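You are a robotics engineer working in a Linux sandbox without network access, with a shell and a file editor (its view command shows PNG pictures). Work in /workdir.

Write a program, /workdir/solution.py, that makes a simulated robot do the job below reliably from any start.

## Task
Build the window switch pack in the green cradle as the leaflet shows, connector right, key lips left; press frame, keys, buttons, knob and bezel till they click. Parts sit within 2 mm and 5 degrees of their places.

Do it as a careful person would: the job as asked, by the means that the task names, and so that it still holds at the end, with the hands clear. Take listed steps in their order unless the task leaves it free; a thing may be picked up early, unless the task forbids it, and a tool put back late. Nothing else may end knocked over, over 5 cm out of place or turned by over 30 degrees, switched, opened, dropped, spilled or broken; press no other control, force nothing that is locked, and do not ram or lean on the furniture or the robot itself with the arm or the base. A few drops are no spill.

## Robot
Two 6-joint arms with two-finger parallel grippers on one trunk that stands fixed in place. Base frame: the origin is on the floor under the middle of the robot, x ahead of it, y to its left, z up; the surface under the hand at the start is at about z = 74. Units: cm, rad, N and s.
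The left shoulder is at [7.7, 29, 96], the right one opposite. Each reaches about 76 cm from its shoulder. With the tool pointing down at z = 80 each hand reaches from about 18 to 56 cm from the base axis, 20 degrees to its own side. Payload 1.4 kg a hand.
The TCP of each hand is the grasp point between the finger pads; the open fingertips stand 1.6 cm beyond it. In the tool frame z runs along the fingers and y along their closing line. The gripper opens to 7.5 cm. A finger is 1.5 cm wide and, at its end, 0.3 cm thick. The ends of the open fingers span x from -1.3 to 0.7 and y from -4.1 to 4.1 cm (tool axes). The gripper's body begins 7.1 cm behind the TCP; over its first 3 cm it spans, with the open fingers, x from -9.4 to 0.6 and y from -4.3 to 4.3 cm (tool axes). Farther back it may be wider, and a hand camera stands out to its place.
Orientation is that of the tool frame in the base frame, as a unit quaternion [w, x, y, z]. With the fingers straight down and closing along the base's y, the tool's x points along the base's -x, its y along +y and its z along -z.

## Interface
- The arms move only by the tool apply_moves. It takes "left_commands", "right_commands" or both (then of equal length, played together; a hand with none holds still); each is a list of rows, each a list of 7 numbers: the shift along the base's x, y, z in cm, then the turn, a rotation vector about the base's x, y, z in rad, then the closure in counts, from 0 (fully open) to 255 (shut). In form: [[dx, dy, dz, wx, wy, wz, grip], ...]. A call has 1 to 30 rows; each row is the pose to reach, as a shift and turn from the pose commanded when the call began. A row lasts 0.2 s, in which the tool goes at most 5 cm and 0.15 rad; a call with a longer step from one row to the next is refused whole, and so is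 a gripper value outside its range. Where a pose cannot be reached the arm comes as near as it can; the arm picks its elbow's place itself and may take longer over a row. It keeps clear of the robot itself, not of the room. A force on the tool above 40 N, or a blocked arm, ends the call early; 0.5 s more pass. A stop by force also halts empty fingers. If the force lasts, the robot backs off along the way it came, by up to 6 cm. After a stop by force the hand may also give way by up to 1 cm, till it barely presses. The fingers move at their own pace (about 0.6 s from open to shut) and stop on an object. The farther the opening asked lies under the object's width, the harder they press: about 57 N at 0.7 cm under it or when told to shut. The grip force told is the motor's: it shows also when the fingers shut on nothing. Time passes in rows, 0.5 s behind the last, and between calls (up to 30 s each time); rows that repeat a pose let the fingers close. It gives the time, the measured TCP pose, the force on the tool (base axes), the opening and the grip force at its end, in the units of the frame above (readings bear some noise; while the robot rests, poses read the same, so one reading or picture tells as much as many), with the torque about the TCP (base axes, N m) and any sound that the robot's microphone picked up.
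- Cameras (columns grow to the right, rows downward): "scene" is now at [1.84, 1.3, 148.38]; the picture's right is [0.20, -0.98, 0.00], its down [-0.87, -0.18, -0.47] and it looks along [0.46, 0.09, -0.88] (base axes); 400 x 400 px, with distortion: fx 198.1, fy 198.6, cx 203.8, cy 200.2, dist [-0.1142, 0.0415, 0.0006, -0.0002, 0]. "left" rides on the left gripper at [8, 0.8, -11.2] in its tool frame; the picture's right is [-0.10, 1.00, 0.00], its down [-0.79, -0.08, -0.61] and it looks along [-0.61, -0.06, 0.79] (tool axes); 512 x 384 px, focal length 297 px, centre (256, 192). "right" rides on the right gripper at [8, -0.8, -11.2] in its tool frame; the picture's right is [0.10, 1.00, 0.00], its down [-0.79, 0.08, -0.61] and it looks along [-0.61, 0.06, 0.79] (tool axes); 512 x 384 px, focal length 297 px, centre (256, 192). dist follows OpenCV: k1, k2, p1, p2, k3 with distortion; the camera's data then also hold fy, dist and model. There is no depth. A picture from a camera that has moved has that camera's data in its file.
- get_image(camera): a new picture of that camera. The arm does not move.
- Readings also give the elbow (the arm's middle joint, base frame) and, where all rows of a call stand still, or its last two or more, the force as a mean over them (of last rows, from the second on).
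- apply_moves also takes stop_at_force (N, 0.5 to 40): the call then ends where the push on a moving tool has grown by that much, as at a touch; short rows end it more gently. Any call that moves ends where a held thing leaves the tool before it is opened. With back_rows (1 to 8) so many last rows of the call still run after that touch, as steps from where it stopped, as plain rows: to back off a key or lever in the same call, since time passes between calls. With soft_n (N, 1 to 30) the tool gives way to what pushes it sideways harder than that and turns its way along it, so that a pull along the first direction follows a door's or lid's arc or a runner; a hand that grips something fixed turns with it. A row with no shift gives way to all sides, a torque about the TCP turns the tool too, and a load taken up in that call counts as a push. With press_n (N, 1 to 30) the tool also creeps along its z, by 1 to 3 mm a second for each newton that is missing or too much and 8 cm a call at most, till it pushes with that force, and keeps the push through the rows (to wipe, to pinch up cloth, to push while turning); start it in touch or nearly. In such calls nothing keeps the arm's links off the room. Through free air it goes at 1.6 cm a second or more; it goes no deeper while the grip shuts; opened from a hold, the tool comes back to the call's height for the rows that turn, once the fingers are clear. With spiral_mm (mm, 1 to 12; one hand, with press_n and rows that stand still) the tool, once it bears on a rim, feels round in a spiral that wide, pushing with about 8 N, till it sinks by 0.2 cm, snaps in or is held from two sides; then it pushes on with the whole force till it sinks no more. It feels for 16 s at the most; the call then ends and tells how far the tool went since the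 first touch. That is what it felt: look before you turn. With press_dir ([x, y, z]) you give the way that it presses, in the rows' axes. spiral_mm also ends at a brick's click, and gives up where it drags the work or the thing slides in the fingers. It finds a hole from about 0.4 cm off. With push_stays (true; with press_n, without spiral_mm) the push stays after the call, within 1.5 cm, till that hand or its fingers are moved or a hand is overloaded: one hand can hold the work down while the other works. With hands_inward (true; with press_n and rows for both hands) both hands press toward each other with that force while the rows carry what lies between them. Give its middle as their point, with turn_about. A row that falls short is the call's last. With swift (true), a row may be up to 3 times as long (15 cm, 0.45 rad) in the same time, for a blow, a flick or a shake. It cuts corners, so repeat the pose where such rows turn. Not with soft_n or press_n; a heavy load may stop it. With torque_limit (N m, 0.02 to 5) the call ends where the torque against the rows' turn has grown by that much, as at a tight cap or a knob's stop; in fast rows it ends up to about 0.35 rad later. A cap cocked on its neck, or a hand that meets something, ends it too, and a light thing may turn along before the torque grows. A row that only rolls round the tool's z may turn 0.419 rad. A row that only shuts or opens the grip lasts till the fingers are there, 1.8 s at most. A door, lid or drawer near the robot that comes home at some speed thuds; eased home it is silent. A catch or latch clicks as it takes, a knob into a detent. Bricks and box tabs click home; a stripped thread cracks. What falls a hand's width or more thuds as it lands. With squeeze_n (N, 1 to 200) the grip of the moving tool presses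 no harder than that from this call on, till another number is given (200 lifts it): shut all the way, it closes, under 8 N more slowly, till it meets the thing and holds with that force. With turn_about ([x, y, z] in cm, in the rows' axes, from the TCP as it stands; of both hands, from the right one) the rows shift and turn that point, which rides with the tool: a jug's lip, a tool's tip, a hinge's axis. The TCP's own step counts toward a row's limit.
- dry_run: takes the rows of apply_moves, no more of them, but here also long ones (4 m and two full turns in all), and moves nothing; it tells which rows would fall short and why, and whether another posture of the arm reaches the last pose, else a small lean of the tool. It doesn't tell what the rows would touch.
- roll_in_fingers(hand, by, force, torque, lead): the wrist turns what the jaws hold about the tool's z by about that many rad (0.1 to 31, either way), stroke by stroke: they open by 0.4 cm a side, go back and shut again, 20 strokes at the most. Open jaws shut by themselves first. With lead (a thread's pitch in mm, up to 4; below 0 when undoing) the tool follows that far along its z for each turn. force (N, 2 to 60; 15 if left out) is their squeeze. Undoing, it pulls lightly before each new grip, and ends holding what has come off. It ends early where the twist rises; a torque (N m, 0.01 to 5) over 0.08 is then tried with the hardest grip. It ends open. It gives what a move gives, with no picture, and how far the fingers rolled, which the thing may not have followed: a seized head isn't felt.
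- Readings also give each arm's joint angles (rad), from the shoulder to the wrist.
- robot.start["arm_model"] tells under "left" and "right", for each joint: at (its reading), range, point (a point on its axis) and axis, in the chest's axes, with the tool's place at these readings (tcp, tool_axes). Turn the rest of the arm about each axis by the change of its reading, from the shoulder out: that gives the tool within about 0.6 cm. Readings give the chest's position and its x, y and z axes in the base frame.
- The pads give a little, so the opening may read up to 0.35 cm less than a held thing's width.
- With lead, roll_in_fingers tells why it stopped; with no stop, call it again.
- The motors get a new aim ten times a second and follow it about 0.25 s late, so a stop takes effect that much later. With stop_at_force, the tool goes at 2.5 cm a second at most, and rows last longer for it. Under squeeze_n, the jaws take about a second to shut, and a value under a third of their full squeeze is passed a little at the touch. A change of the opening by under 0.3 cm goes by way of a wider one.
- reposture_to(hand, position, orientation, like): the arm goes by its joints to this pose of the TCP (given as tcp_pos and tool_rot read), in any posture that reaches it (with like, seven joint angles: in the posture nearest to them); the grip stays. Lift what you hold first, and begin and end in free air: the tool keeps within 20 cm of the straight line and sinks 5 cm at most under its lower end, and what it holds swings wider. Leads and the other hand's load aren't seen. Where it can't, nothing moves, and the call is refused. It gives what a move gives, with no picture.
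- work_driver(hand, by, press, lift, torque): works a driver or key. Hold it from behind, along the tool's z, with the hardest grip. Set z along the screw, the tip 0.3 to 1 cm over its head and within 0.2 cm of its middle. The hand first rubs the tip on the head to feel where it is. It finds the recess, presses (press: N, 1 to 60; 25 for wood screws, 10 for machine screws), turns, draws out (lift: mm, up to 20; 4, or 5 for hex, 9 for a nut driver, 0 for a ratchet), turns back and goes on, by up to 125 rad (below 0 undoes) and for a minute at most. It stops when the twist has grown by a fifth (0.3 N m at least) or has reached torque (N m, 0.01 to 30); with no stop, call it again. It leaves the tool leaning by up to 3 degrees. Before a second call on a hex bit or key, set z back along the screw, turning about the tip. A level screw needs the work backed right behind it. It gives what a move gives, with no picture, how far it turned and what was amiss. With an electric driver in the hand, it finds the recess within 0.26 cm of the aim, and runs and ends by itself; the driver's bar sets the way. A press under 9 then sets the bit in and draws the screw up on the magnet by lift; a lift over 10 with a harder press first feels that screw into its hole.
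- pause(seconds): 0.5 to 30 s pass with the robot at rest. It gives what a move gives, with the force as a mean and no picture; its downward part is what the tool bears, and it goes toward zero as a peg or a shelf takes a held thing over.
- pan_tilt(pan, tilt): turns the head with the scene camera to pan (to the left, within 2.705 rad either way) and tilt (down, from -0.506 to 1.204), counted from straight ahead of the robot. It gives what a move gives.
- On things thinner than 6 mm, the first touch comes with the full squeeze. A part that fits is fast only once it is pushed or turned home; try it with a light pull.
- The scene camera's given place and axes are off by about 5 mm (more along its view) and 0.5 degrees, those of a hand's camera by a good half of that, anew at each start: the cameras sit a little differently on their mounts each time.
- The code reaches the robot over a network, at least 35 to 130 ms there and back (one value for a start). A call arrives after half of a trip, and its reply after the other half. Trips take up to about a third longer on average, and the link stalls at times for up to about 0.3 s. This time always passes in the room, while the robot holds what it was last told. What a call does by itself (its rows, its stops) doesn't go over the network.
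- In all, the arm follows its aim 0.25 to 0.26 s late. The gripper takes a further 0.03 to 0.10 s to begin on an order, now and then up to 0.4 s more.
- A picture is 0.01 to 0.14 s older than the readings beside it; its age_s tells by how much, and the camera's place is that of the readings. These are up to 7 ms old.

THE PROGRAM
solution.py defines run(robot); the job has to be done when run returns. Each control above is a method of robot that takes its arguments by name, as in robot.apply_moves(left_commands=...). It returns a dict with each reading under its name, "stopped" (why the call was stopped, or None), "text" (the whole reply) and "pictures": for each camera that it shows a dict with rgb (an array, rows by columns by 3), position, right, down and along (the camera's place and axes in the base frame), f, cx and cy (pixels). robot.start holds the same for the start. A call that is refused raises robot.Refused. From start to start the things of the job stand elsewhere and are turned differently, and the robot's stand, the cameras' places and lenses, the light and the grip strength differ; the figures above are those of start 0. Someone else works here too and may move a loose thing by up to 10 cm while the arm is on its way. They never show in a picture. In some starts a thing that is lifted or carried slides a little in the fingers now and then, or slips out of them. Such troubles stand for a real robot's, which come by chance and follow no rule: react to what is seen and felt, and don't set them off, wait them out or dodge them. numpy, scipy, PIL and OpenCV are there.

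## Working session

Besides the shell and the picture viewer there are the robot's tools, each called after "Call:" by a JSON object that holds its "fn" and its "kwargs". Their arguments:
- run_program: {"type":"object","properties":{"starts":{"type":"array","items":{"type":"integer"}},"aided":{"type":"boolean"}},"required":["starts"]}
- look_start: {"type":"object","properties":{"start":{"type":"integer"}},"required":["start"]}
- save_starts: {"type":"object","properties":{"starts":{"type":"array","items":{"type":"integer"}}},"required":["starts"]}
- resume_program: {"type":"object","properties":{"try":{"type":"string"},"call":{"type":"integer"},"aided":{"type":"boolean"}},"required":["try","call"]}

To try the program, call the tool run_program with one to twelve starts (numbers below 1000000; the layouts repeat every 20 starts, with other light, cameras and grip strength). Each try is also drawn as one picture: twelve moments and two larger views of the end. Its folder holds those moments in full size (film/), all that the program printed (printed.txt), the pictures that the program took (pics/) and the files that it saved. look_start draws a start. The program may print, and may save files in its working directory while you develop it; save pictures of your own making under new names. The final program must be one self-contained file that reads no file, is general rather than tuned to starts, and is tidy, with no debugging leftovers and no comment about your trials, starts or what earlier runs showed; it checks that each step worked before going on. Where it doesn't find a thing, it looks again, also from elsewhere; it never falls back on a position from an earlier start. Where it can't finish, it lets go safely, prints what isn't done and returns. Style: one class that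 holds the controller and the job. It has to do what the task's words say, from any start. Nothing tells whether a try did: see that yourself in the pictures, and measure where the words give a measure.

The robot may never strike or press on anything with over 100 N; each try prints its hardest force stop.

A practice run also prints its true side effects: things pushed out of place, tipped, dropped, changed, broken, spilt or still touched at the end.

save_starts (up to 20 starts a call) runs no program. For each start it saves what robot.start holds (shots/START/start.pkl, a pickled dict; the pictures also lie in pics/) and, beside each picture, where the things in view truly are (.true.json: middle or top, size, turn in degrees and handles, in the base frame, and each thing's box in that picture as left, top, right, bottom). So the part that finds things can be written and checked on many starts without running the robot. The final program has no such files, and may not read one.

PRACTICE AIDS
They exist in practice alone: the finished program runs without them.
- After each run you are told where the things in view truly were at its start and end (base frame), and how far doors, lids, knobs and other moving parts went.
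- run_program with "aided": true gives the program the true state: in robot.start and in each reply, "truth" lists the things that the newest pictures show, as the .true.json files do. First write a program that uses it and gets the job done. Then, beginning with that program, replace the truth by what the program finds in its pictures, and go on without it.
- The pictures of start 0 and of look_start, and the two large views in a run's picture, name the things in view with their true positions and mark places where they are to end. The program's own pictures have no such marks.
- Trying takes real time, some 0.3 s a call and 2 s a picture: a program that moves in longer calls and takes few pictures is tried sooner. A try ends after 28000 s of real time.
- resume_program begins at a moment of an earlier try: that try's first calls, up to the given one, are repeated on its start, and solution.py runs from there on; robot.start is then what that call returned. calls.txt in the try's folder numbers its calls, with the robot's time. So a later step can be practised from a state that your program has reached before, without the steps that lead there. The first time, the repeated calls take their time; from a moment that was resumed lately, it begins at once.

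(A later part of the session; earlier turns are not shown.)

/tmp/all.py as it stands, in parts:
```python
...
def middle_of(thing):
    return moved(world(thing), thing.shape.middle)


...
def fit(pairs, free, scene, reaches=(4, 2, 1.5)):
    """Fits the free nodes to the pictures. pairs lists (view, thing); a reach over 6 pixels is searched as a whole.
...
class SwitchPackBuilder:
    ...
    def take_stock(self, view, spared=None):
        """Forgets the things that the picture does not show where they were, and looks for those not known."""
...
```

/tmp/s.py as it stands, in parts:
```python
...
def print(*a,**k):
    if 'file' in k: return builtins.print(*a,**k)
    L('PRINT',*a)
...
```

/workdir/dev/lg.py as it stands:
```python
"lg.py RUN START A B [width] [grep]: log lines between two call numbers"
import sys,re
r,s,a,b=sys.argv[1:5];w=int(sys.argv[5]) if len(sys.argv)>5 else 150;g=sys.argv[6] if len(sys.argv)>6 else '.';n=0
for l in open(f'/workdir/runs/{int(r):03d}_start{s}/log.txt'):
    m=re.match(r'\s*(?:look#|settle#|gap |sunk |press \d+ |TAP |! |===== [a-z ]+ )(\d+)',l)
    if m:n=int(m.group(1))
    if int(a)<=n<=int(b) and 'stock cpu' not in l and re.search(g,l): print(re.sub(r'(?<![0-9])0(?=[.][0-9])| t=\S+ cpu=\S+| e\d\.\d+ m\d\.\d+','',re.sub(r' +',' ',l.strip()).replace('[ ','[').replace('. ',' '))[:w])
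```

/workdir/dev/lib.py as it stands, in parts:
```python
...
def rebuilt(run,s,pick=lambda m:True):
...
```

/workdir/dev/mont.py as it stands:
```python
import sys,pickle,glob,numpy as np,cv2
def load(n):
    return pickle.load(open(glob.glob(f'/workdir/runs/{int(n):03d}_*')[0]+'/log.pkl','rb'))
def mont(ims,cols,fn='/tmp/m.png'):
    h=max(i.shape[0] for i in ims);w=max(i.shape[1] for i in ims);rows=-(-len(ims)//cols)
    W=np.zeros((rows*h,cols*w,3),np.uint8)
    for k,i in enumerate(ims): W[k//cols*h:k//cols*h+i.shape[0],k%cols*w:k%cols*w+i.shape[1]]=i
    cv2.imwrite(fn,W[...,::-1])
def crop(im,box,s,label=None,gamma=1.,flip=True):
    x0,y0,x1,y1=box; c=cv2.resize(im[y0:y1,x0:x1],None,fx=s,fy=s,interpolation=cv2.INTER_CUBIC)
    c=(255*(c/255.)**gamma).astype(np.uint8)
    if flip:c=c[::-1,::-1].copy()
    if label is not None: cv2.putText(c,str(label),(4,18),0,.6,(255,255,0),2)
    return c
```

Call:
{"fn": "run_program", "kwargs": {"starts": [0,1,2,3,4,5,6,7], "aided": true}}

```text
start 0: the program ran to its end; ended at 322 s after 114 calls; force stops 0; side effects: none; picture: runs/025_start0/film.png
truly, at the start (base frame, cm): dark grey housing middle [48.8, 21.3, 74.9], turned -50.0 degrees; green circuit board middle [36.4, 23.7, 75.4], turned -47.0 degrees; silicone key pad middle [30.8, 15.3, 75.5], turned -49.0 degrees; orange pusher middle [54.9, -10.3, 75.0], turned 49.0 degrees; orange pusher middle [61.3, -17.2, 75.0], turned -13.0 degrees; orange pusher middle [50.1, -7.4, 75.0], turned 111.0 degrees; orange pusher middle [37.4, -8.1, 75.0], turned -38.0 degrees; white guide frame middle [24.7, 11.5, 75.7], turned -48.0 degrees; silver window key middle [59.9, 8.5, 74.9], turned -61.0 degrees; silver window key middle [64.5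, -4.9, 74.9], turned -56.0 degrees; black window key middle [59.0, -0.6, 74.9], turned -62.0 degrees; black window key middle [58.5, -6.1, 74.9], turned -75.0 degrees; red push button middle [39.2, -1.1, 74.7], turned 80.0 degrees; blue push button middle [32.5, 0.3, 74.7], turned -71.0 degrees; green push button middle [30.1, 2.6, 74.7], turned -155.0 degrees; black mirror knob middle [47.8, -13.2, 75.0], turned 45.0 degrees
truly, at the end (base frame, cm): dark grey housing middle [65.8, -7.2, 75.6], turned 88.0 degrees; green circuit board middle [42.6, 28.1, 74.1], turned -59.0 degrees; silicone key pad middle [48.2, 15.6, 75.5], turned 10.0 degrees; white guide frame middle [24.7, 11.5, 75.7], turned -48.0 degrees; silver window key middle [59.9, 8.5, 74.9], turned -61.0 degrees; silver window key middle [61.8, -5.4, 74.9], turned -35.0 degrees; black window key middle [59.0, -0.6, 74.9], turned -62.0 degrees; black window key middle [58.5, -6.1, 74.9], turned -75.0 degrees; blue push button middle [32.5, 0.3, 74.7], turned -71.0 degrees; green push button middle [30.1, 2.6, 74.7], turned -155.0 degrees; grey trim bezel middle [71.2, 0.3, 74.7], turned -67.0 degrees; grey tray middle [13.7, 38.4, 75.1], turned -45.0 degrees; door middle [19.2, -82.9, 99.9], turned to 0.0 degrees (shut 0.0, open 100.0); leaflet middle [73.1, 26.0, 87.3], turned -52.0 degrees
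truly, parts that move: door turns from 0 (shut) to 100 (open) degrees: 0 at the start, 0 to 0 on the way, 0 at the end
EXC 0

start 1: the program ran to its end; ended at 588 s after 302 calls; force stops 0; side effects: none; picture: runs/025_start1/film.png
truly, at the start (base frame, cm): dark grey housing middle [55.8, 13.3, 74.9], turned -94.0 degrees; green circuit board middle [46.0, 11.3, 75.4], turned -90.0 degrees; silicone key pad middle [36.6, 11.3, 75.5], turned -99.0 degrees; orange pusher middle [42.8, 20.5, 75.0], turned 120.0 degrees; orange pusher middle [33.4, -21.7, 75.0], turned 154.0 degrees; orange pusher middle [35.6, -26.1, 75.0], turned 153.0 degrees; orange pusher middle [52.7, -29.1, 75.0], turned -58.0 degrees; white guide frame middle [28.1, 12.0, 75.7], turned -84.0 degrees; silver window key middle [48.3, -22.1, 74.9], turned -78.0 degrees; silver window key middle [48.8, -30.5, 74.9], turned -74.0 degrees; black window key middle [38.3, -22.3, 74.9], turned -122.0 degrees; black window key middle [37.3, -34.7, 74.9], turned -114.0 degrees; red push button middle [33.6, 1.1, 74.7], turned -158.0 degrees; blue push button middle [32.3, -30.2, 74.7], turned -154.0 degrees; green push button middle [40.5, 0.7, 74.7], turned -128.0 degrees; black mirror knob middle [27.1, -0.2, 75.0], turned 138.0 degrees
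truly, at the end (base frame, cm): dark grey housing middle [46.0, -10.2, 75.7], turned -90.0 degrees; orange pusher middle [42.8, 20.5, 75.0], turned 120.0 degrees; orange pusher middle [33.4, -21.7, 75.0], turned 154.0 degrees; orange pusher middle [35.6, -26.1, 75.0], turned 153.0 degrees; orange pusher middle [52.7, -29.1, 75.0], turned -58.0 degrees; white guide frame middle [46.0, -9.5, 76.7], turned -90.0 degrees; silver window key middle [45.5, -9.5, 77.2], turned 145.0 degrees; silver window key middle [48.9, -23.9, 74.9], turned -91.0 degrees; black window key middle [38.3, -22.3, 74.9], turned -122.0 degrees; black window key middle [37.3, -34.7, 74.9], turned -114.0 degrees; red push button middle [31.0, -12.0, 74.7], turned -60.0 degrees; black mirror knob middle [27.1, -0.2, 75.0], turned 138.0 degrees; grey trim bezel middle [42.8, -32.0, 74.7], turned 105.0 degrees; leaflet middle [73.0, -5.0, 87.3], turned -87.0 degrees; grey tray middle [41.8, 37.5, 75.1], turned -90.0 degrees
4 1 4

start 2: the program ran to its end; ended at 845 s after 412 calls; force stops 10, the hardest at 40 N; side effects: none; picture: runs/025_start2/film.png
truly, at the start (base frame, cm): dark grey housing middle [47.3, 36.5, 74.9], turned -57.0 degrees; green circuit board middle [38.3, 32.9, 75.4], turned -46.0 degrees; silicone key pad middle [31.5, 27.4, 75.5], turned -44.0 degrees; orange pusher middle [62.0, 24.9, 75.0], turned -109.0 degrees; orange pusher middle [50.0, -9.8, 75.0], turned -106.0 degrees; orange pusher middle [37.7, 18.3, 75.0], turned -86.0 degrees; orange pusher middle [47.8, 2.6, 75.0], turned -30.0 degrees; white guide frame middle [23.8, 19.1, 75.3], turned -35.0 degrees; silver window key middle [53.8, 1.5, 74.9], turned 57.0 degrees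; silver window key middle [67.1, 8.3, 74.9], turned -42.0 degrees; black window key middle [58.4, 3.3, 74.9], turned -49.0 degrees; black window key middle [64.3, -1.3, 74.9], turned -29.0 degrees; red push button middle [58.9, 21.7, 74.7], turned -109.0 degrees; blue push button middle [35.3, 16.3, 74.7], turned 158.0 degrees; green push button middle [43.6, 19.9, 74.7], turned 177.0 degrees; black mirror knob middle [38.1, 6.9, 75.0], turned 44.0 degrees
truly, at the end (base frame, cm): dark grey housing middle [53.8, 18.2, 75.7], turned -45.0 degrees; green circuit board middle [53.3, 18.7, 75.5], turned -45.0 degrees; silicone key pad middle [61.5, 18.0, 75.4], turned -65.0 degrees; orange pusher middle [62.0, 24.9, 75.0], turned -109.0 degrees; orange pusher middle [37.7, 18.3, 75.0], turned -86.0 degrees; orange pusher middle [47.8, 2.6, 75.0], turned -30.0 degrees; white guide frame middle [53.4, 18.7, 76.7], turned -45.0 degrees; silver window key middle [55.8, 0.4, 74.9], turned 60.0 degrees; silver window key middle [65.5, 6.8, 74.9], turned -97.0 degrees; black window key middle [58.4, 3.3, 74.9], turned -49.0 degrees; black window key middle [64.3, -1.3, 74.9], turned -29.0 degrees; red push button middle [58.6, 21.6, 74.7], turned -108.0 degrees; blue push button middle [33.4, 15.2, 74.7], turned -150.0 degrees; green push button middle [43.6, 19.9, 74.7], turned 177.0 degrees; black mirror knob middle [38.1, 6.9, 75.0], turned 44.0 degrees; grey trim bezel middle [61.7, 7.0, 75.6], turned -169.0 degrees
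truly, parts that move: door turns from 0 (shut) to 100 (open) degrees: 0 at the start, 0 to 0 on the way, 0 at the end
4 3 7

start 3: the program ran to its end; ended at 805 s after 419 calls; force stops 0; side effects: none; picture: runs/025_start3/film.png
truly, at the start (base frame, cm): dark grey housing middle [37.3, 32.9, 74.9], turned -42.0 degrees; green circuit board middle [29.5, 28.3, 75.2], turned -45.0 degrees; silicone key pad middle [25.8, 19.8, 75.5], turned -43.0 degrees; orange pusher middle [41.4, 45.5, 75.0], turned -30.0 degrees; orange pusher middle [34.6, 15.6, 75.0], turned -57.0 degrees; orange pusher middle [50.9, 17.4, 75.0], turned 76.0 degrees; orange pusher middle [44.9, -10.6, 75.0], turned -147.0 degrees; white guide frame middle [34.3, -0.9, 74.7], turned 115.0 degrees; silver window key middle [54.9, -2.5, 74.9], turned -64.0 degrees; silver window key middle [48.4, -3.2, 74.9], turned -60.0 degrees; black window key middle [52.5, 2.0, 74.9], turned -90.0 degrees; black window key middle [55.3, -9.9, 74.9], turned -174.0 degrees; red push button middle [52.4, 13.7, 74.7], turned -38.0 degrees; green push button middle [58.7, -4.2, 74.7], turned 150.0 degrees; black mirror knob middle [44.8, -19.0, 75.0], turned 99.0 degrees; grey trim bezel middle [62.1, 7.5, 74.7], turned -49.0 degrees
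truly, at the end (base frame, cm): dark grey housing middle [46.8, 11.2, 75.7], turned -45.0 degrees; orange pusher middle [47.1, 12.5, 76.7], turned -33.0 degrees; white guide frame middle [46.3, 11.7, 76.7], turned -45.0 degrees; silver window key middle [51.6, -3.5, 74.9], turned -1.0 degrees; silver window key middle [40.1, 30.7, 74.8], turned 63.0 degrees; black window key middle [52.5, 2.0, 74.9], turned -90.0 degrees; black window key middle [55.3, -9.9, 74.9], turned -174.0 degrees; red push button middle [52.4, 13.7, 74.7], turned -38.0 degrees; green push button middle [43.3, 24.7, 74.7], turned 166.0 degrees; grey trim bezel middle [32.0, 13.6, 75.4], turned -128.0 degrees; leaflet middle [67.0, 31.0, 87.3], turned -42.0 degrees; door middle [15.7, -79.3, 99.9], turned to 0.0 degrees (shut 0.0, open 100.0); grey tray middle [10.1, 41.9, 75.1], turned -45.0 degrees
truly, parts that move: door turns from 0 (shut) to 100 (open) degrees: 0 at the start, 0 to 0 on the way, 0 at the end
4 1 5

start 4: the program ran to its end; ended at 1474 s after 656 calls; force stops 0; side effects: none; picture: runs/025_start4/film.png
truly, at the start (base frame, cm): dark grey housing middle [54.1, 28.2, 74.9], turned -41.0 degrees; green circuit board middle [39.9, 27.6, 75.4], turned -58.0 degrees; silicone key pad middle [33.6, 22.7, 75.5], turned -44.0 degrees; orange pusher middle [41.3, 16.1, 75.0], turned 131.0 degrees; orange pusher middle [64.5, -2.2, 75.0], turned 17.0 degrees; orange pusher middle [61.2, 20.4, 75.0], turned 144.0 degrees; orange pusher middle [40.5, 6.4, 75.0], turned -173.0 degrees; white guide frame middle [27.9, 15.2, 75.7], turned -49.0 degrees; silver window key middle [62.3, 2.6, 74.9], turned -24.0 degrees; silver window key middle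 [59.5, -9.7, 74.9], turned -66.0 degrees; black window key middle [55.1, -4.1, 74.9], turned -53.0 degrees; red push button middle [50.6, -6.8, 74.7], turned -166.0 degrees; blue push button middle [48.6, 39.8, 74.7], turned -4.0 degrees; green push button middle [49.7, -15.1, 74.7], turned 56.0 degrees; black mirror knob middle [38.9, 0.3, 75.0], turned 25.0 degrees; grey trim bezel middle [72.4, 4.4, 74.7], turned 128.0 degrees
truly, at the end (base frame, cm): green circuit board middle [53.4, 11.8, 75.5], turned -45.0 degrees; silicone key pad middle [64.5, 4.3, 75.3], turned -62.0 degrees; orange pusher middle [40.5, 6.4, 75.0], turned -173.0 degrees; white guide frame middle [60.1, 14.0, 75.5], turned -36.0 degrees; black window key middle [41.6, 2.7, 74.9], turned 88.0 degrees; black window key middle [31.8, 3.6, 74.9], turned -106.0 degrees; grey trim bezel middle [57.8, 6.1, 76.8], turned 74.0 degrees; door middle [22.8, -79.3, 99.9], turned to 0.0 degrees (shut 0.0, open 100.0); grey tray middle [17.2, 41.9, 75.1], turned -45.0 degrees
truly, parts that move: door turns from 0 (shut) to 100 (open) degrees: 0 at the start, 0 to 0 on the way, 0 at the end
3 3 8

start 5: the program ran to its end; ended at 672 s after 338 calls; force stops 0; side effects: none; picture: runs/025_start5/film.png
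truly, at the start (base frame, cm): dark grey housing middle [58.4, -10.4, 74.9], turned -93.0 degrees; green circuit board middle [49.4, -8.9, 75.4], turned -89.0 degrees; silicone key pad middle [41.0, -7.9, 75.5], turned -92.0 degrees; orange pusher middle [35.0, -31.5, 75.0], turned 131.0 degrees; orange pusher middle [39.6, -48.3, 75.0], turned 170.0 degrees; orange pusher middle [31.6, -42.1, 75.0], turned -176.0 degrees; orange pusher middle [32.6, -18.4, 75.0], turned -22.0 degrees; white guide frame middle [33.7, -8.0, 75.7], turned -84.0 degrees; silver window key middle [50.5, -42.9, 74.9], turned 47.0 degrees; black window key middle [37.7, -52.3, 74.9], turned 149.0 degrees; red push button middle [28.4, -19.4, 74.7], turned -6.0 degrees; blue push button middle [31.8, -29.8, 74.7], turned 95.0 degrees; black mirror knob middle [36.2, -25.0, 75.0], turned -32.0 degrees; grey trim bezel middle [60.3, -35.8, 74.7], turned -85.0 degrees; grey tray middle [46.8, 17.5, 75.1], turned -90.0 degrees; orange grease pot middle [39.8, 68.3, 75.7], turned -90.0 degrees
truly, at the end (base frame, cm): dark grey housing middle [51.0, -30.2, 75.7], turned -90.0 degrees; green circuit board middle [51.0, -29.4, 75.5], turned -90.0 degrees; silicone key pad middle [50.9, -29.4, 75.8], turned -90.0 degrees; orange pusher middle [39.6, -48.3, 75.0], turned 170.0 degrees; white guide frame middle [51.0, -29.5, 76.7], turned -90.0 degrees; silver window key middle [59.5, -54.5, 74.9], turned 167.0 degrees; black window key middle [55.0, -48.9, 74.9], turned -96.0 degrees; black window key middle [37.7, -52.3, 74.9], turned 149.0 degrees; red push button middle [42.5, -43.3, 74.7], turned 177.0 degrees; green push button middle [64.9, -15.1, 74.7], turned -131.0 degrees; grey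 trim bezel middle [41.3, -57.4, 74.7], turned 61.0 degrees; red dusting brush middle [31.8, 71.2, 74.9], turned -180.0 degrees; orange grease pot middle [39.8, 68.3, 75.7], turned -90.0 degrees; leaflet middle [78.3, -25.3, 87.3], turned -88.0 degrees; white cleaner bottle middle [39.8, 75.7, 79.4], turned -90.0 degrees
4 3 7

start 6: the program ran to its end; ended at 304 s after 149 calls; force stops 0; side effects: none; picture: runs/025_start6/film.png
truly, at the start (base frame, cm): dark grey housing middle [47.1, 27.9, 74.9], turned -62.0 degrees; green circuit board middle [32.7, 26.9, 75.4], turned -61.0 degrees; silicone key pad middle [26.0, 22.3, 75.5], turned -46.0 degrees; orange pusher middle [56.0, -8.6, 75.0], turned -147.0 degrees; orange pusher middle [47.3, -8.9, 75.0], turned 93.0 degrees; orange pusher middle [33.0, 3.0, 75.0], turned 29.0 degrees; orange pusher middle [50.2, -10.8, 75.0], turned -85.0 degrees; white guide frame middle [44.0, 5.2, 75.6], turned 120.0 degrees; silver window key middle [57.6, 2.5, 74.9], turned -21.0 degrees; silver window key middle [59.2, 11.2, 74.9], turned -66.0 degrees; black window key middle [50.9, -5.1, 74.9], turned -52.0 degrees; black window key middle [39.9, -4.0, 74.9], turned -62.0 degrees; red push button middle [60.7, -2.3, 74.7], turned -6.0 degrees; blue push button middle [30.2, 0.9, 74.7], turned -85.0 degrees; green push button middle [30.4, 8.0, 74.7], turned 156.0 degrees; black mirror knob middle [54.8, -16.1, 75.0], turned -32.0 degrees
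truly, at the end (base frame, cm): dark grey housing middle [46.8, 11.2, 75.9], turned -45.0 degrees; green circuit board middle [46.3, 11.6, 75.6], turned -45.0 degrees; silicone key pad middle [51.1, 10.0, 76.6], turned -107.0 degrees; orange pusher middle [56.0, -8.6, 75.0], turned -147.0 degrees; orange pusher middle [47.3, -8.9, 75.0], turned 93.0 degrees; orange pusher middle [50.2, -10.8, 75.0], turned -85.0 degrees; white guide frame middle [43.9, 5.0, 75.6], turned 122.0 degrees; silver window key middle [57.6, 2.5, 74.9], turned -21.0 degrees; silver window key middle [59.2, 11.2, 74.9], turned -66.0 degrees; black window key middle [50.9, -5.1, 74.9], turned -52.0 degrees; black window key middle [39.9, -4.0, 74.9], turned -62.0 degrees; red push button middle [60.7, -2.3, 74.7], turned -6.0 degrees; black mirror knob middle [54.8, -16.1, 75.0], turned -32.0 degrees; grey trim bezel middle [70.4, -7.2, 74.7], turned 48.0 degrees; leaflet middle [73.3, 26.4, 87.3], turned -47.0 degrees; door middle [15.7, -79.3, 99.9], turned to 0.0 degrees (shut 0.0, open 100.0)
truly, parts that move: door turns from 0 (shut) to 100 (open) degrees: 0 at the start, 0 to 0 on the way, 0 at the end
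EXC 2

start 7: the program ran to its end; ended at 243 s after 83 calls; force stops 0; side effects: none; picture: runs/025_start7/film.png
truly, at the start (base frame, cm): dark grey housing middle [64.5, 9.3, 74.9], turned 86.0 degrees; green circuit board middle [56.0, 11.3, 75.4], turned -90.0 degrees; silicone key pad middle [49.2, 10.9, 75.5], turned -96.0 degrees; orange pusher middle [43.5, -24.6, 75.0], turned 47.0 degrees; orange pusher middle [45.0, 1.0, 75.0], turned 149.0 degrees; orange pusher middle [55.1, 20.6, 75.0], turned -96.0 degrees; white guide frame middle [37.7, 10.5, 75.7], turned -93.0 degrees; silver window key middle [59.9, -24.8, 74.9], turned -108.0 degrees; silver window key middle [57.7, -30.7, 74.9], turned -131.0 degrees; black window key middle [49.2, -24.0, 74.9], turned -97.0 degrees; red push button middle [67.6, -6.5, 74.7], turned -76.0 degrees; blue push button middle [36.4, 0.7, 74.7], turned -82.0 degrees; green push button middle [31.5, 13.0, 74.7], turned -40.0 degrees; black mirror knob middle [36.8, -22.5, 75.0], turned -77.0 degrees; grey trim bezel middle [65.8, -19.6, 74.7], turned 90.0 degrees; grey tray middle [51.8, 37.5, 75.1], turned -90.0 degrees
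truly, at the end (base frame, cm): dark grey housing middle [55.9, 2.4, 75.1], turned -176.0 degrees; green circuit board middle [56.0, 11.3, 75.4], turned -90.0 degrees; silicone key pad middle [49.2, 10.9, 75.5], turned -96.0 degrees; orange pusher middle [43.5, -24.6, 75.0], turned 47.0 degrees; orange pusher middle [45.0, 1.0, 75.0], turned 149.0 degrees; orange pusher middle [55.1, 20.6, 75.0], turned -96.0 degrees; white guide frame middle [38.5, 13.5, 75.7], turned -98.0 degrees; silver window key middle [59.9, -24.8, 74.9], turned -108.0 degrees; silver window key middle [57.7, -30.7, 74.9], turned -131.0 degrees; black window key middle [49.2, -24.0, 74.9], turned -97.0 degrees; black window key middle [58.9, -38.3, 74.9], turned -74.0 degrees; red push button middle [67.6, -6.5, 74.7], turned -76.0 degrees; blue push button middle [36.4, 0.7, 74.7], turned -82.0 degrees; black mirror knob middle [36.8, -22.5, 75.0], turned -77.0 degrees; grey trim bezel middle [65.8, -19.6, 74.7], turned 90.0 degrees; leaflet middle [83.5, -3.5, 87.3], turned -83.0 degrees
EXC 0
```

```bash
cd /workdir/dev; for s in 0 6 7; do tail -8 ../runs/025_start$s/log.txt | cut -c1-150 | grep -v '\^\^'; done; cat > inj.sh <<'EOF'
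r=$1; shift
for s in $@; do echo "## $s"; python3 lg.py $r $s 0 9999 ${W:-120} 'INJECT|HAND|HOLD|PRINT|faces' | grep -v injected | sed -E 's/PRINT (Trying again: )?/! /; s/array\(//g; s/[][(),]//g' | uniq; done
EOF
sh inj.sh 25 0 1 2 3 4 5 6 7
```

```text
  File "solution.py", line 2129, in <genexpr>
    plan = min((self.plan(thing, step) for thing in candidates()), key=lambda plan: plan.cost)
  File "solution.py", line 2402, in plan
    p=super().plan(t,st); L('plan',desc(t),p and (p.arm.name,round(-np.degrees(np.arcsin((world(t)@p.grip)[2,0]))),round(float(p.cost),1),p.rest is no
AttributeError: 'types.SimpleNamespace' object has no attribute 'rest'

  File "solution.py", line 2129, in <genexpr>
    plan = min((self.plan(thing, step) for thing in candidates()), key=lambda plan: plan.cost)
  File "solution.py", line 2402, in plan
    p=super().plan(t,st); L('plan',desc(t),p and (p.arm.name,round(-np.degrees(np.arcsin((world(t)@p.grip)[2,0]))),round(float(p.cost),1),p.rest is no
AttributeError: 'types.SimpleNamespace' object has no attribute 'rest'

  File "solution.py", line 2129, in <genexpr>
    plan = min((self.plan(thing, step) for thing in candidates()), key=lambda plan: plan.cost)
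  File "solution.py", line 2402, in plan
    p=super().plan(t,st); L('plan',desc(t),p and (p.arm.name,round(-np.degrees(np.arcsin((world(t)@p.grip)[2,0]))),round(float(p.cost),1),p.rest is no
AttributeError: 'types.SimpleNamespace' object has no attribute 'rest'

## 0
HOLDING 32 48.9 21.3 76.3 -50.0 0 75.3 77.2
INJECT 40 housing flat any -13.7 3.9 2.1 10
! the housing is not home.
HOLDING 57 43.0 20.0 77.5 15.0 10 75.2 79.9
INJECT 64 housing side any 21.5 1.1 1.6 19
! the housing is not home.
! GAVE UP housing
HOLDING 83 36.5 23.7 76.8 -47.0 1 76.6 76.9
NO INJECT top
HOLDING 98 30.8 15.3 77.0 -49.0 1 76.7 77.2
INJECT 105 pad flat pack -7.1 4.5 1.5 10
! the pad is not home.
## 1
HOLDING 36 55.6 13.3 76.1 -94.0 0 75.2 77.0
NO INJECT top
HOLDING 68 45.9 11.1 76.5 -90.0 1 76.3 76.7
NO INJECT top
HOLDING 107 36.5 11.1 76.9 -99.0 0 76.6 77.1
NO INJECT top
HOLDING 136 28.0 11.8 77.1 -84.0 0 76.4 77.9
HOLDING 169 55.7 -13.6 76.3 -98.0 0 75.5 77.1
HOLDING 186 33.4 1.1 76.3 -158.0 0 75.5 77.0
INJECT 194 red button any pack 5.3 -5.9 .7 0
! the red button is not home.
faces red button@5.6 -6.1 0 117/0 s.93x28 39.9 -15.0 74.7 26.0 0 74.0 75.5
HOLDING 214 40.1 -14.9 76.3 27.0 0 75.5 77.0
HOLDING 229 32.7 -30.3 76.5 -155.0 0 75.8 77.3
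INJECT 236 blue button any any 3.9 7.4 .7 180
! the blue button is not home.
faces blue button@4.2 7.2 1.586/180 s.99x28 changed 53.2 -13.6 74.7 176.0 180 74.0 75.5
! the blue button is out of reach.
! GAVE UP blue button
HOLDING 267 48.1 -22.1 76.5 -78.0 0 75.5 77.4
INJECT 275 silver key any pack -.2 -.4 3.2 90 20.8 3  .9 0
! the silver key is not home.
faces silver key@21.1 2.8 -0 16/0 s.87x68 48.8 -30.5 74.9 -74.0 0 74.0 75.8
HOLDING 295 48.8 -30.5 76.5 -74.0 0 75.6 77.4
## 2
HOLDING 34 45.1 42.4 76.3 -57.0 0 75.3 77.2
NO INJECT top
HOLDING 66 38.2 33.0 76.8 -46.0 0 76.7 77.0
INJECT 73 board flat mat -10.6 -1.9 1.5 1
! the board is not home.
HOLDING 92 43.7 25.1 76.8 69.0 1 76.6 77.1
HOLDING 130 31.3 27.5 76.9 -44.0 1 76.7 77.2
INJECT 137 pad top any 6.9 5.6 1.7 22
HOLDING 165 43.1 39.0 76.1 -30.0 0 75.4 76.9
NO INJECT top
! the fingers have not caught the bezel.
HOLDING 325 33.2 28.4 77.5 135.0 0 76.8 78.3
INJECT 332 bezel side mat 15.3 -1.9 1.6 19
! the bezel is not home.
! GAVE UP bezel
HOLDING 344 35.2 16.3 76.3 157.0 1 75.5 77.0
INJECT 351 blue button any any -12.4 -10.3 .7 0
! the blue button is not home.
faces blue button@-13.5 -11 0 60/0 s.94x28 36.1 20.5 74.7 -75.0 0 74.0 75.5
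HOLDING 372 36.3 20.5 76.4 -76.0 0 75.6 77.1
! the left arm stopped short: stopped in row 8 left hand: the force on the tool passed its limit at 
! the left arm stopped short: stopped in row 5 left hand: the force on the tool passed its limit at 
! the left arm stopped short: stopped in row 6 left hand: the force on the tool passed its limit at 
! GAVE UP silver key
! the left arm stopped short: stopped in row 5 left hand: the force on the tool passed its limit at 
! the left arm stopped short: stopped in row 7 left hand: the force on the tool passed its limit at 
! the knob is out of reach.
! GAVE UP knob
## 3
HOLDING 33 37.2 32.9 76.3 -42.0 0 75.4 77.2
NO INJECT top
HOLDING 68 29.5 28.3 76.8 -45.0 6 75.9 77.6
NO INJECT top
HOLDING 120 25.9 19.8 77.1 -43.0 2 76.8 77.4
HOLDING 172 40.0 30.6 76.2 -74.0 0 75.5 76.9
NO INJECT top
! the bezel is out of reach.
HOLDING 258 34.2 -.4 76.0 135.0 0 75.2 76.8
INJECT 265 bezel flat mat -11.9 -9.4 1.4 13
! the bezel is not home.
! GAVE UP bezel
HOLDING 278 51.1 17.4 76.6 78.0 0 75.6 77.6
INJECT 286 pusher any pack -27.7 19.9 1  0 -.4 .5 2.7 90
! the pusher is not home.
faces pusher@-27.3 20.6 -0 106/0 s.90x40 41.4 45.5 75.0 -30.0 0 74.0 76.0
HOLDING 302 41.5 45.5 76.5 -30.0 2 75.5 77.5
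HOLDING 319 48.2 -3.1 76.5 -60.0 1 75.5 77.4
INJECT 326 silver key any any 15.7 -4.7 .9 0 -18.2 8.4 .8 173
! the silver key is not home.
faces silver key@16.2 -4 0 -18/2 s.88x66 54.9 -2.5 74.9 -64.0 0 74.0 75.8
HOLDING 340 54.6 -2.4 76.4 -64.0 1 75.4 77.3
HOLDING 389 24.1 1.5 76.4 134.0 0 75.7 77.2
INJECT 396 green button any pack -2.7 -.6 3.5 54
! the green button is not home.
faces green button@-2.2 .7 3.2-88/54 s1.00x24 44.7 13.3 77.5 45.0 54 76.5 78.5
HOLDING 411 44.7 13.5 79.1 47.0 52 78.1 80.2
## 4
HOLDING 35 54.3 31.1 76.1 -43.0 1 75.2 77.1
NO INJECT top
! no board is to be seen.
HOLDING 125 39.6 27.6 76.8 -59.0 1 76.7 76.9
HOLDING 162 33.4 22.7 77.0 -44.0 0 76.7 77.2
INJECT 169 pad top mat 11  -.2 2.1 7
HOLDING 182 27.8 15.3 77.1 -49.0 0 76.4 77.9
! the frame does not go in.
HOLDING 310 38.1 26.1 77.5 -45.0 0 76.8 78.2
! the frame is not home.
! GAVE UP frame
HOLDING 461 33.3 21.2 77.4 135.0 0 76.5 78.2
INJECT 469 bezel top any 7  -1.5 2.8 172
! the bezel is not home.
! no bezel is to be seen.
! GAVE UP bezel
HOLDING 510 38.9 .2 76.6 26.0 0 75.6 77.7
INJECT 517 knob any any -21.7 4.6 1  0
! the knob is not home.
faces knob@-21.6 4.9 0 43/0 s.96x44 41.6 30.5 75.0 99.0 0 74.0 76.0
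HOLDING 533 41.6 30.6 76.6 101.0 1 75.6 77.7
HOLDING 564 37.3 -2.2 76.4 -29.0 1 75.7 77.2
INJECT 571 green button any any -12.5 5.8 .7 180
! the green button is not home.
faces green button@-12.4 6.3 1.557/180 s1.00x26 changed 49.0 24.9 74.7 -169.0 180 74.0 75.5
! the green button is out of reach.
! GAVE UP green button
HOLDING 606 54.9 -4.1 76.4 -52.0 0 75.5 77.4
INJECT 613 black key any any -2.3 -15.2 .9 90 28.5 -6.2 .9 0
! the black key is not home.
faces black key@28.7 -5.2 -.1159/0 s.94x40 69.9 -12.4 74.9 114.0 0 74.0 75.8
faces black key@-7.5 -21.1 -0 -90/0 s.99x47 33.4 2.2 74.9 -135.0 0 74.0 75.8
HOLDING 649 33.5 2.1 76.5 -135.0 1 75.6 77.5
## 5
HOLDING 33 57.8 -10.4 76.0 -93.0 1 75.0 77.0
INJECT 40 housing flat any -18.3 -2.1 2.4 1
! the housing is not home.
HOLDING 59 48.5 -11.7 77.8 168.0 2 76.7 79.0
NO INJECT top
HOLDING 106 49.6 -8.8 77.1 -89.0 0 77.0 77.2
NO INJECT top
HOLDING 129 40.8 -8.0 77.0 -92.0 1 76.7 77.2
NO INJECT top
HOLDING 162 33.8 -7.9 77.3 -84.0 0 76.6 78.0
INJECT 170 frame flat any 1.8 -8.8 1.6 0
! the frame is not home.
HOLDING 187 41.4 -31.6 77.1 110.0 1 76.3 77.9
HOLDING 242 29.4 -53.5 76.2 -90.0 0 75.5 77.0
HOLDING 258 50.7 -43.0 76.5 46.0 1 75.5 77.4
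INJECT 266 silver key any pack -3.2 -6.1 .8 173 24.7 9  .9 0
! the silver key is not home.
faces silver key@-3.1 -6.2 1.8128/180 s.75x41 44.5 -26.5 74.8 43.0 173 73.7 75.9
! the right arm stopped short: stopped in row 8 right hand: the arm was blocked; the commanded pose 
! GAVE UP silver key
! the knob is out of reach.
! GAVE UP knob
HOLDING 319 28.2 -19.5 76.3 -5.0 0 75.5 77.1
INJECT 326 red button any any 13.6 -8.1 .7 90
! the red button is not home.
faces red button@13.1 -8.5 .788/90 s.82x32 changed 42.5 -43.3 74.7 177.0 90 74.0 75.4
! the red button is out of reach.
! GAVE UP red button
## 6
HOLDING 32 46.9 27.9 76.4 -62.0 0 75.4 77.3
NO INJECT top
HOLDING 80 32.4 26.8 76.9 -61.0 0 76.8 77.0
INJECT 88 board flat any -6.7 -9.4 1.8 18
! the board is not home.
HOLDING 103 35.1 10.0 77.4 -13.0 18 75.5 79.2
HOLDING 135 26.0 22.1 77.0 -46.0 0 76.8 77.2
INJECT 142 pad flat pack 4.5 1.9 2.6 21
! the pad is not home.
## 7
HOLDING 53 37.3 -11.6 76.3 91.0 0 75.3 77.2
INJECT 62 housing top mat -12.1 .5 1.1 160
! the housing is not home.
```

```bash
cd /workdir/dev && python3 lg.py 25 2 136 145 150;  python3 lg.py 25 4 169 175 150; python3 lg.py 25 0 105 120;python3 lg.py 25 6 142 150; python3 lg.py 25 7 62 90; S=390 python3 show.py 25 2 139:pad:10 && cp /tmp/m.png /tmp/a.png; S=390 python3 show.py 25 4 171:pad:10; python3 -c "
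import cv2,numpy as np
cv2.imwrite('/tmp/m.png',np.hstack([cv2.imread(f'/tmp/{x}.png') for x in 'am']))"
```

```text
look#140 l[-.4 .1 0 -0 0 -.1] r[0 -0 0 -0 0 0.] *cra.70 *pad.99
seat [-0 -.6 -3.9 .9 -.2 .8] .99 ([61.1, 18.0, 75.7], -68.0, 22, [74.3, 77.0])
===== frame 140 319.6
plan frame@[-20.8 -20.5 .8]11/6 s.00x0 ('left', 6, 5.5, True)
look#142 l[.3 1.2 .3 0 0 -.1] *fra.79 pad.07
settle#143 [-.3 .2 -0 ] .4
settle#144 [-.4 0 .5] .5
look#172 l[.5 .6 -.2 -.1 .1 -.1] r[0 -0 -0 -0 0 0.] *cra.78 *pad.86
seat [.2 .1 -4.6 .7 -.3 -.1] .86 ([61.6, 4.1, 76.1], -69.0, 7, [75.1, 77.1])
===== frame 172 371.2
plan frame@[-20.5 -15.5 1 ]-4/0 s.00x0 ('left', 25, .8, False)
look#174 l[.3 .2 .4 -.3 .1 -.1] *fra.73 pad.22
settle#175 [1.5 -.3 .6] .5
look#108 l[.1 -.4 -0 -0 0 0 ] r[-0 0 0 0 0 -0.] *cra.94 *pad.10
seat [0 0 0 0 0 -0.] .1 ([48.2, 15.6, 75.5], 10.0, 10, [74.0, 76.9])
PRINT Trying again: the pad is not home.
view [18 3.] left
look#112 l[0 -.1 -1.1 -0 .1 .1]
fallen pad@[21.1 1 1.6]131/177 s.61x137
+ new pusher@[26.1 -9.8 -0 ]114/0 s.98x42
view [-21 -9.] left
look#114 l[-.3 -.5 -.1 -.2 -.2 -0 ] cra.27
fallen pad@[-6.6 4 1.7]-125/170 s.98x113
+ new rails@[-20.8 -3.9 0 ]180/0 s1.00x219
+ new pad@[-6.6 4 1.7]-125/170 s.98x113
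Traceback (most recent call last):
File "solution.py", line 2485, in run
do(st,[(str(R.choice(modes)),W()) for _ in range(1+(st.kind=='housing'))] if st.kind=='housing' or R.random()<.6 else [],len(b.built)<LONG.index(st.ki
~~^^^^^^^^^^^^^^^^^^^^^^^^^^^^^^^^^^^^^^^^^^^^^^^^^^^^^^^^^^^^^^^^^^^^^^^^^^^^^^^^^^^^^^^^^^^^^^^^^^^^^^^^^^^^^^^^^^^^^^^^^^^^^^^^^^^^^^^^^^^^^^^^^^^^
File "solution.py", line 2478, in do
try: b.build_in(step)
~~~~~~~~~~^^^^^^
File "solution.py", line 2421, in build_in
def build_in(s,step): L('=====',step.kind,s.robot.n,s.robot.t);s.step=step;return super().build_in(step)
~~~~~~~~~~~~~~~~^^^^^^
File "solution.py", line 2343, in build_in
arm = self.fetch(step)
File "solution.py", line 2129, in fetch
plan = min((self.plan(thing, step) for thing in candidates()), key=lambda plan: plan.cost)
File "solution.py", line 2129, in <genexpr>
plan = min((self.plan(thing, step) for thing in candidates()), key=lambda plan: plan.cost)
~~~~~~~~~^^^^^^^^^^^^^
File "solution.py", line 2402, in plan
p=super().plan(t,st); L('plan',desc(t),p and (p.arm.name,round(-np.degrees(np.arcsin((world(t)@p.grip)[2,0]))),round(float(p.cost),1),p.rest is not No
^^^^^^
AttributeError: 'types.SimpleNamespace' object has no attribute 'rest'
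look#145 l[-.3 .6 -.9 .1 -.1 -.1] r[0 -0 -0 -0 0 0.] *cra.53 hou.42 *pad.52
seat [-0 -.1 -4 -4.1 -.3 .1] .52 ([51.1, 10.0, 76.6], -107.0, 21, [74.0, 79.2])
PRINT Trying again: the pad is not home.
view [2 5.] left
look#149 l[.1 -.1 -.2 .2 -0 -0 ] cra.41 hou.36 boa.58
fallen pad@[4.5 2.1 2.6]119/160 s.96x131
+ new pad@[4.5 2.1 2.6]119/160 s.96x131
Traceback (most recent call last):
File "solution.py", line 2485, in run
do(st,[(str(R.choice(modes)),W()) for _ in range(1+(st.kind=='housing'))] if st.kind=='housing' or R.random()<.6 else [],len(b.built)<LONG.index(st.ki
~~^^^^^^^^^^^^^^^^^^^^^^^^^^^^^^^^^^^^^^^^^^^^^^^^^^^^^^^^^^^^^^^^^^^^^^^^^^^^^^^^^^^^^^^^^^^^^^^^^^^^^^^^^^^^^^^^^^^^^^^^^^^^^^^^^^^^^^^^^^^^^^^^^^^^
File "solution.py", line 2478, in do
try: b.build_in(step)
~~~~~~~~~~^^^^^^
File "solution.py", line 2421, in build_in
def build_in(s,step): L('=====',step.kind,s.robot.n,s.robot.t);s.step=step;return super().build_in(step)
~~~~~~~~~~~~~~~~^^^^^^
File "solution.py", line 2343, in build_in
arm = self.fetch(step)
File "solution.py", line 2129, in fetch
plan = min((self.plan(thing, step) for thing in candidates()), key=lambda plan: plan.cost)
File "solution.py", line 2129, in <genexpr>
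plan = min((self.plan(thing, step) for thing in candidates()), key=lambda plan: plan.cost)
~~~~~~~~~^^^^^^^^^^^^^
File "solution.py", line 2402, in plan
p=super().plan(t,st); L('plan',desc(t),p and (p.arm.name,round(-np.degrees(np.arcsin((world(t)@p.grip)[2,0]))),round(float(p.cost),1),p.rest is not No
^^^^^^
AttributeError: 'types.SimpleNamespace' object has no attribute 'rest'
look#65 l[0 0 -0 -0 -0 -0.] r[.5 0 -.3 .3 -.1 .1] *cra.97 *hou.25
seat [0 0 0 0 0 0.] .25 ([55.9, 2.4, 75.1], -176.0, 160, [73.4, 76.8])
PRINT Trying again: the housing is not home.
view [-27 -4.] left
look#69 l[-.6 -.7 .1 -.1 -.1 .2] fra.17 res.52
fallen housing@[-24.5 -7.1 .6]-98/9 s.35x111
- lost frame@[-20 -18.3 1 ]177/0 s.17x91
+ new pusher@[-30.3 -.9 0 ]87/0 s1.00x28
+ new pusher@[-29.9 -6.2 0 ]87/0 s1.00x28
view [-25 -18.] left
look#71 l[-.2 -.4 .1 .2 0 -0 ] res.40 boa.39
fallen housing@[-12 1.9 .4]93/18 s.55x225
- lost board@[-21 -.1 1.1]-0/3 s.39x170
+ new frame@[-23 -17.6 1 ]-8/1 s.88x260
view [-19 -2.] left
look#73 l[-0 -.5 -.2 .1 -0 -0 ]
fallen housing@[6.2 7.2 3.6]1/178 s.85x149
+ new board@[-20.8 -0 1.3]0/1 s.73x244
view [4 -0.] right
look#75 r[.1 .3 .8 .2 .1 0 ]
fallen housing@[.2 -3.3 2.8]-3/96 s.50x70
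+ new knob@[13 -19.2 0 ]91/0 s1.00x45
view [-25 -6.] right
look#80 r[-.4 -.6 .1 -0 -.1 -.1]
fallen housing@[-11.6 .6 1.8]-86/160 s.90x83
+ new rails@[-20.8 -4 0 ]180/0 s.73x96
view [-13 3.] left
look#83 l[-.3 -.3 -.4 -0 .1 -0 ]
fallen housing@[-11.7 .7 1.8]-86/161 s.90x136
+ new housing@[-11.7 .7 1.8]-86/161 s.90x136
Traceback (most recent call last):
File "solution.py", line 2485, in run
do(st,[(str(R.choice(modes)),W()) for _ in range(1+(st.kind=='housing'))] if st.kind=='housing' or R.random()<.6 else [],len(b.built)<LONG.index(st.ki
~~^^^^^^^^^^^^^^^^^^^^^^^^^^^^^^^^^^^^^^^^^^^^^^^^^^^^^^^^^^^^^^^^^^^^^^^^^^^^^^^^^^^^^^^^^^^^^^^^^^^^^^^^^^^^^^^^^^^^^^^^^^^^^^^^^^^^^^^^^^^^^^^^^^^^
File "solution.py", line 2478, in do
try: b.build_in(step)
~~~~~~~~~~^^^^^^
File "solution.py", line 2421, in build_in
def build_in(s,step): L('=====',step.kind,s.robot.n,s.robot.t);s.step=step;return super().build_in(step)
~~~~~~~~~~~~~~~~^^^^^^
File "solution.py", line 2343, in build_in
arm = self.fetch(step)
File "solution.py", line 2129, in fetch
plan = min((self.plan(thing, step) for thing in candidates()), key=lambda plan: plan.cost)
File "solution.py", line 2129, in <genexpr>
plan = min((self.plan(thing, step) for thing in candidates()), key=lambda plan: plan.cost)
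~~~~~~~~~^^^^^^^^^^^^^
File "solution.py", line 2402, in plan
p=super().plan(t,st); L('plan',desc(t),p and (p.arm.name,round(-np.degrees(np.arcsin((world(t)@p.grip)[2,0]))),round(float(p.cost),1),p.rest is not No
^^^^^^
AttributeError: 'types.SimpleNamespace' object has no attribute 'rest'
```

View /tmp/m.png

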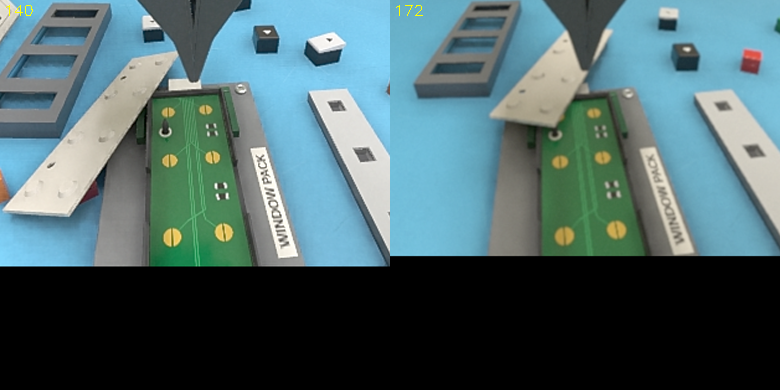

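```bash
cd /workdir/dev && cat > t.py <<'EOF'
from lib import *
for s,ns in ((0,(114,)),(6,(149,)),(2,(140,)),(4,(172,)),(1,(18,20,22,24,26,28,30))):
  for b,m,V in rebuilt(25,s,lambda m:m['n'] in ns):
    v=V[0];b.things=[t for t in b.things if t.kind!='pad'];v.scene=[t for t in v.scene if t.kind!='pad'];b.stray='pad'
    for t in b.things:t.share=1
    b.take_stock(v);v.scene=[t for t in v.scene if t.kind!='pad']
    for up in (1,-1):
        c=[t for t in b.dbg if t.local[2,2]*up>0]
        if not c: continue
        t=max(c,key=lambda t:t.share**2*t.count**.5);r=fit([(v,t)],[t],v.scene,(1.5,));p=r.found[0]
        if not p: continue
        q=np.clip((p.score-.3)/.35,0,1)*np.exp(-p.miss**4);d=(p.points[:,2]>.2)&(np.abs(p.points[:,1])<2)&(np.abs(p.points[:,0])<7)&(np.abs(np.abs(p.points[:,0])-4.2)>.5)
        print(s,m['n'],up,middle_of(t),round(r.share[0],2),r.count[0],'plain',q.mean().round(2),'domes',d.sum(),q[d].mean().round(2) if d.any() else '')
EOF
python3 t.py; python3 lg.py 25 2 372 400 170 | head -40;  python3 lg.py 25 5 268 340 170 | grep -v settle | head -50
```

```text
0 114 1 [25.44 10.71 74.22] 0.99 67.0 plain 0.99 domes 0 
0 114 -1 [48.15 14.9  75.48] 0.98 113.0 plain 0.99 domes 0 
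6 149 1 [51.89  9.96 75.17] 0.57 204.0 plain 0.44 domes 99 0.13
6 149 -1 [61.8  27.68 74.63] 0.63 111.0 plain 0.6 domes 0 
2 140 1 [59.78 18.27 75.7 ] 0.66 238.0 plain 0.66 domes 106 0.49
2 140 -1 [83.07 16.08 74.32] 0.62 105.0 plain 0.56 domes 0 
4 172 1 [61.87  4.74 76.29] 0.89 141.0 plain 0.87 domes 58 0.79
4 172 -1 [89.69 12.67 74.59] 0.65 137.0 plain 0.66 domes 0 
1 28 1 [63.71  8.24 75.48] 0.65 128.0 plain 0.6 domes 47 0.34
1 28 -1 [45.8  -9.07 75.4 ] 0.5 112.0 plain 0.44 domes 0 
1 30 1 [36.62 11.17 75.47] 0.9 103.0 plain 0.88 domes 47 0.88
1 30 -1 [46.83 -7.84 75.23] 0.92 33.0 plain 0.88 domes 3 0.98
look#374 l[-.5 .2 -.3 -.1 .1 -.1] *blu1.00 held[-.5 0 1.3 -.1 1 -0 ]
look#379 l[-.2 .3 .4 -.1 .1 -0 ] *blu.85
===== silver key 379 786.4
plan silver key@[12.3 -11.7 -0 ]97/2 s.00x0 ('left', 25, 2.1, False)
look#382 l[-.1 8.7 2.4 -.1 .4 -0 ] *sil.70
! 383 apply_moves {'stops so far': '1, the hardest at 40 N', 'stopped': 'stopped in row 8 (left hand): the force on the tool passed its limit at 40 N (the readings are fr
PRINT Trying again: the left arm stopped short: stopped in row 8 (left hand): the force on the tool passed its limit at 40 N (the readings are from after the stop); the c
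! 384 pause {'stops so far': '1, the hardest at 40 N'}
! 386 apply_moves {'stops so far': '2, the hardest at 40 N', 'stopped': 'stopped in row 10 (left hand): the force on the tool passed its limit at 40 N (the readings are f
! 387 apply_moves {'stops so far': '2, the hardest at 40 N'}
! 388 reposture_to {'stops so far': '2, the hardest at 40 N'}
! 389 apply_moves {'stops so far': '3, the hardest at 40 N', 'stopped': 'stopped in row 5 (left hand): the force on the tool passed its limit at 40 N (the readings are fr
PRINT Trying again: the left arm stopped short: stopped in row 5 (left hand): the force on the tool passed its limit at 40 N (the readings are from after the stop); the c
! 390 pause {'stops so far': '3, the hardest at 40 N'}
! 392 apply_moves {'stops so far': '4, the hardest at 40 N', 'stopped': 'stopped in row 6 (left hand): the force on the tool passed its limit at 40 N (the readings are fr
! 393 apply_moves {'stops so far': '4, the hardest at 40 N'}
! 394 reposture_to {'stops so far': '4, the hardest at 40 N'}
! 395 apply_moves {'stops so far': '5, the hardest at 40 N', 'stopped': 'stopped in row 6 (left hand): the force on the tool passed its limit at 40 N (the readings are fr
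PRINT Trying again: the left arm stopped short: stopped in row 6 (left hand): the force on the tool passed its limit at 40 N (the readings are from after the stop); the c
! 396 pause {'stops so far': '5, the hardest at 40 N'}
PRINT GAVE UP silver key
===== knob 396 813.1
plan knob@[-2.5 -19.2 0 ]60/0 s.00x0 ('left', 15, .5, False)
! 397 apply_moves {'stops so far': '6, the hardest at 40 N', 'stopped': 'stopped in row 5 (left hand): the force on the tool passed its limit at 40 N (the readings are fr
! 398 apply_moves {'stops so far': '6, the hardest at 40 N'}
! 399 reposture_to {'stops so far': '6, the hardest at 40 N'}
! 400 apply_moves {'stops so far': '7, the hardest at 40 N', 'stopped': 'stopped in row 5 (left hand): the force on the tool passed its limit at 40 N (the readings are fr
PRINT Trying again: the left arm stopped short: stopped in row 5 (left hand): the force on the tool passed its limit at 40 N (the readings are from after the stop); the c
look#269 l[0 0 -0 0 0 -0.] r[.2 -.3 -.1 .2 .2 .1] *cra.97 *sil.28
seat [-.1 -0 0 0 0 .1] .28 ([44.5, -26.5, 74.8], 43.0, 173, [73.7, 75.9])
PRINT Trying again: the silver key is not home.
view [28 -11.] right
look#273 r[-.2 0 1.5 .2 -.1 0 ]
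view [-14 -15.] left
look#275 l[.6 -.3 .8 -.1 -.1 0 ] res.32
+ new red button@[-10.1 -22.6 0 ]174/0 s.99x33
view [-4 -3.] right
look#278 r[.1 0 -.3 -.1 -.1 0 ] res.52
+ new silver key@[-3 -6.4 1.8]134/180 s.88x62
plan silver key@[-3 -6.4 1.8]134/180 s.88x62 ('right', 50, 7.8, True)
look#280 r[-1.7 -.8 .7 -0 .1 -0 ] res.10 *sil.75
faces silver key@[-3.1 -6.2 1.8]128/180 s.75x41 ([44.5, -26.5, 74.8], 43.0, 173, [73.7, 75.9])
gap 288 1.8 1.8600000000000005 [.4 -0 .2 0 .2 0 ]
look#289 r[-2 -.7 1.4 -.3 .1 -.1] res.00 held[0 0 0 0 0 0.]
look#293 r[-0 0 1 -.3 0 -.3] *sil.63 held[1.9 .1 2.1 .5 -3.7 -.1]
look#298 r[-.5 -.1 .5 -.2 .1 -.1] *sil.66
plan silver key@[20.4 -22.1 1.1]128/90 s.66x39 ('right', -40, 3.6, True)
! 299 apply_moves {'the right forearm leant on something, up to 19 N': '', 'stops so far': 1, 'stopped': 'stopped in row 8 (right hand): the arm was blocked; the commande
PRINT Trying again: the right arm stopped short: stopped in row 8 (right hand): the arm was blocked; the commanded pose is now the measured one.
! 300 pause {'stops so far': 1}
PRINT GAVE UP silver key
===== knob 300 603.9
plan knob@[-4.8 -15.1 .8]-142/90 s.00x0 ('left', -60, inf, True)
PRINT Trying again: the knob is out of reach.
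! 301 pause {'stops so far': 1}
! 303 apply_moves {'stops so far': 1}
! 304 reposture_to {'stops so far': 1}
! 305 apply_moves {'stops so far': 1}
view [-14 -15.] right
look#306 r[.1 0 .1 .1 -.2 .1]
+ new knob@[-5 -15.1 .7]-165/90 s.94x34
plan knob@[-5 -15.1 .7]-165/90 s.94x34 ('left', -60, inf, True)
PRINT Trying again: the knob is out of reach.
! 307 pause {'stops so far': 1}
! 309 apply_moves {'stops so far': 1}
view [-14 -15.] right
look#310 r[.3 -0 .4 -0 -.3 0 ] res.10
+ new knob@[-5 -15.1 .7]176/90 s.94x34
plan knob@[-5 -15.1 .7]176/90 s.94x34 ('left', -60, inf, True)
PRINT Trying again: the knob is out of reach.
! 311 pause {'stops so far': 1}
PRINT GAVE UP knob
===== red button 311 621.9
plan red button@[-10.1 -22.7 0 ]174/0 s.00x0 ('right', 10, .6, False)
! 312 apply_moves {'stops so far': 1}
look#313 r[-.2 -.3 .2 .1 .1 0 ] res.00 *red1.00
+ new knob@[-5 -15.1 .8]-148/90 s.70x29
! 314 apply_moves {'stops so far': 1}
```

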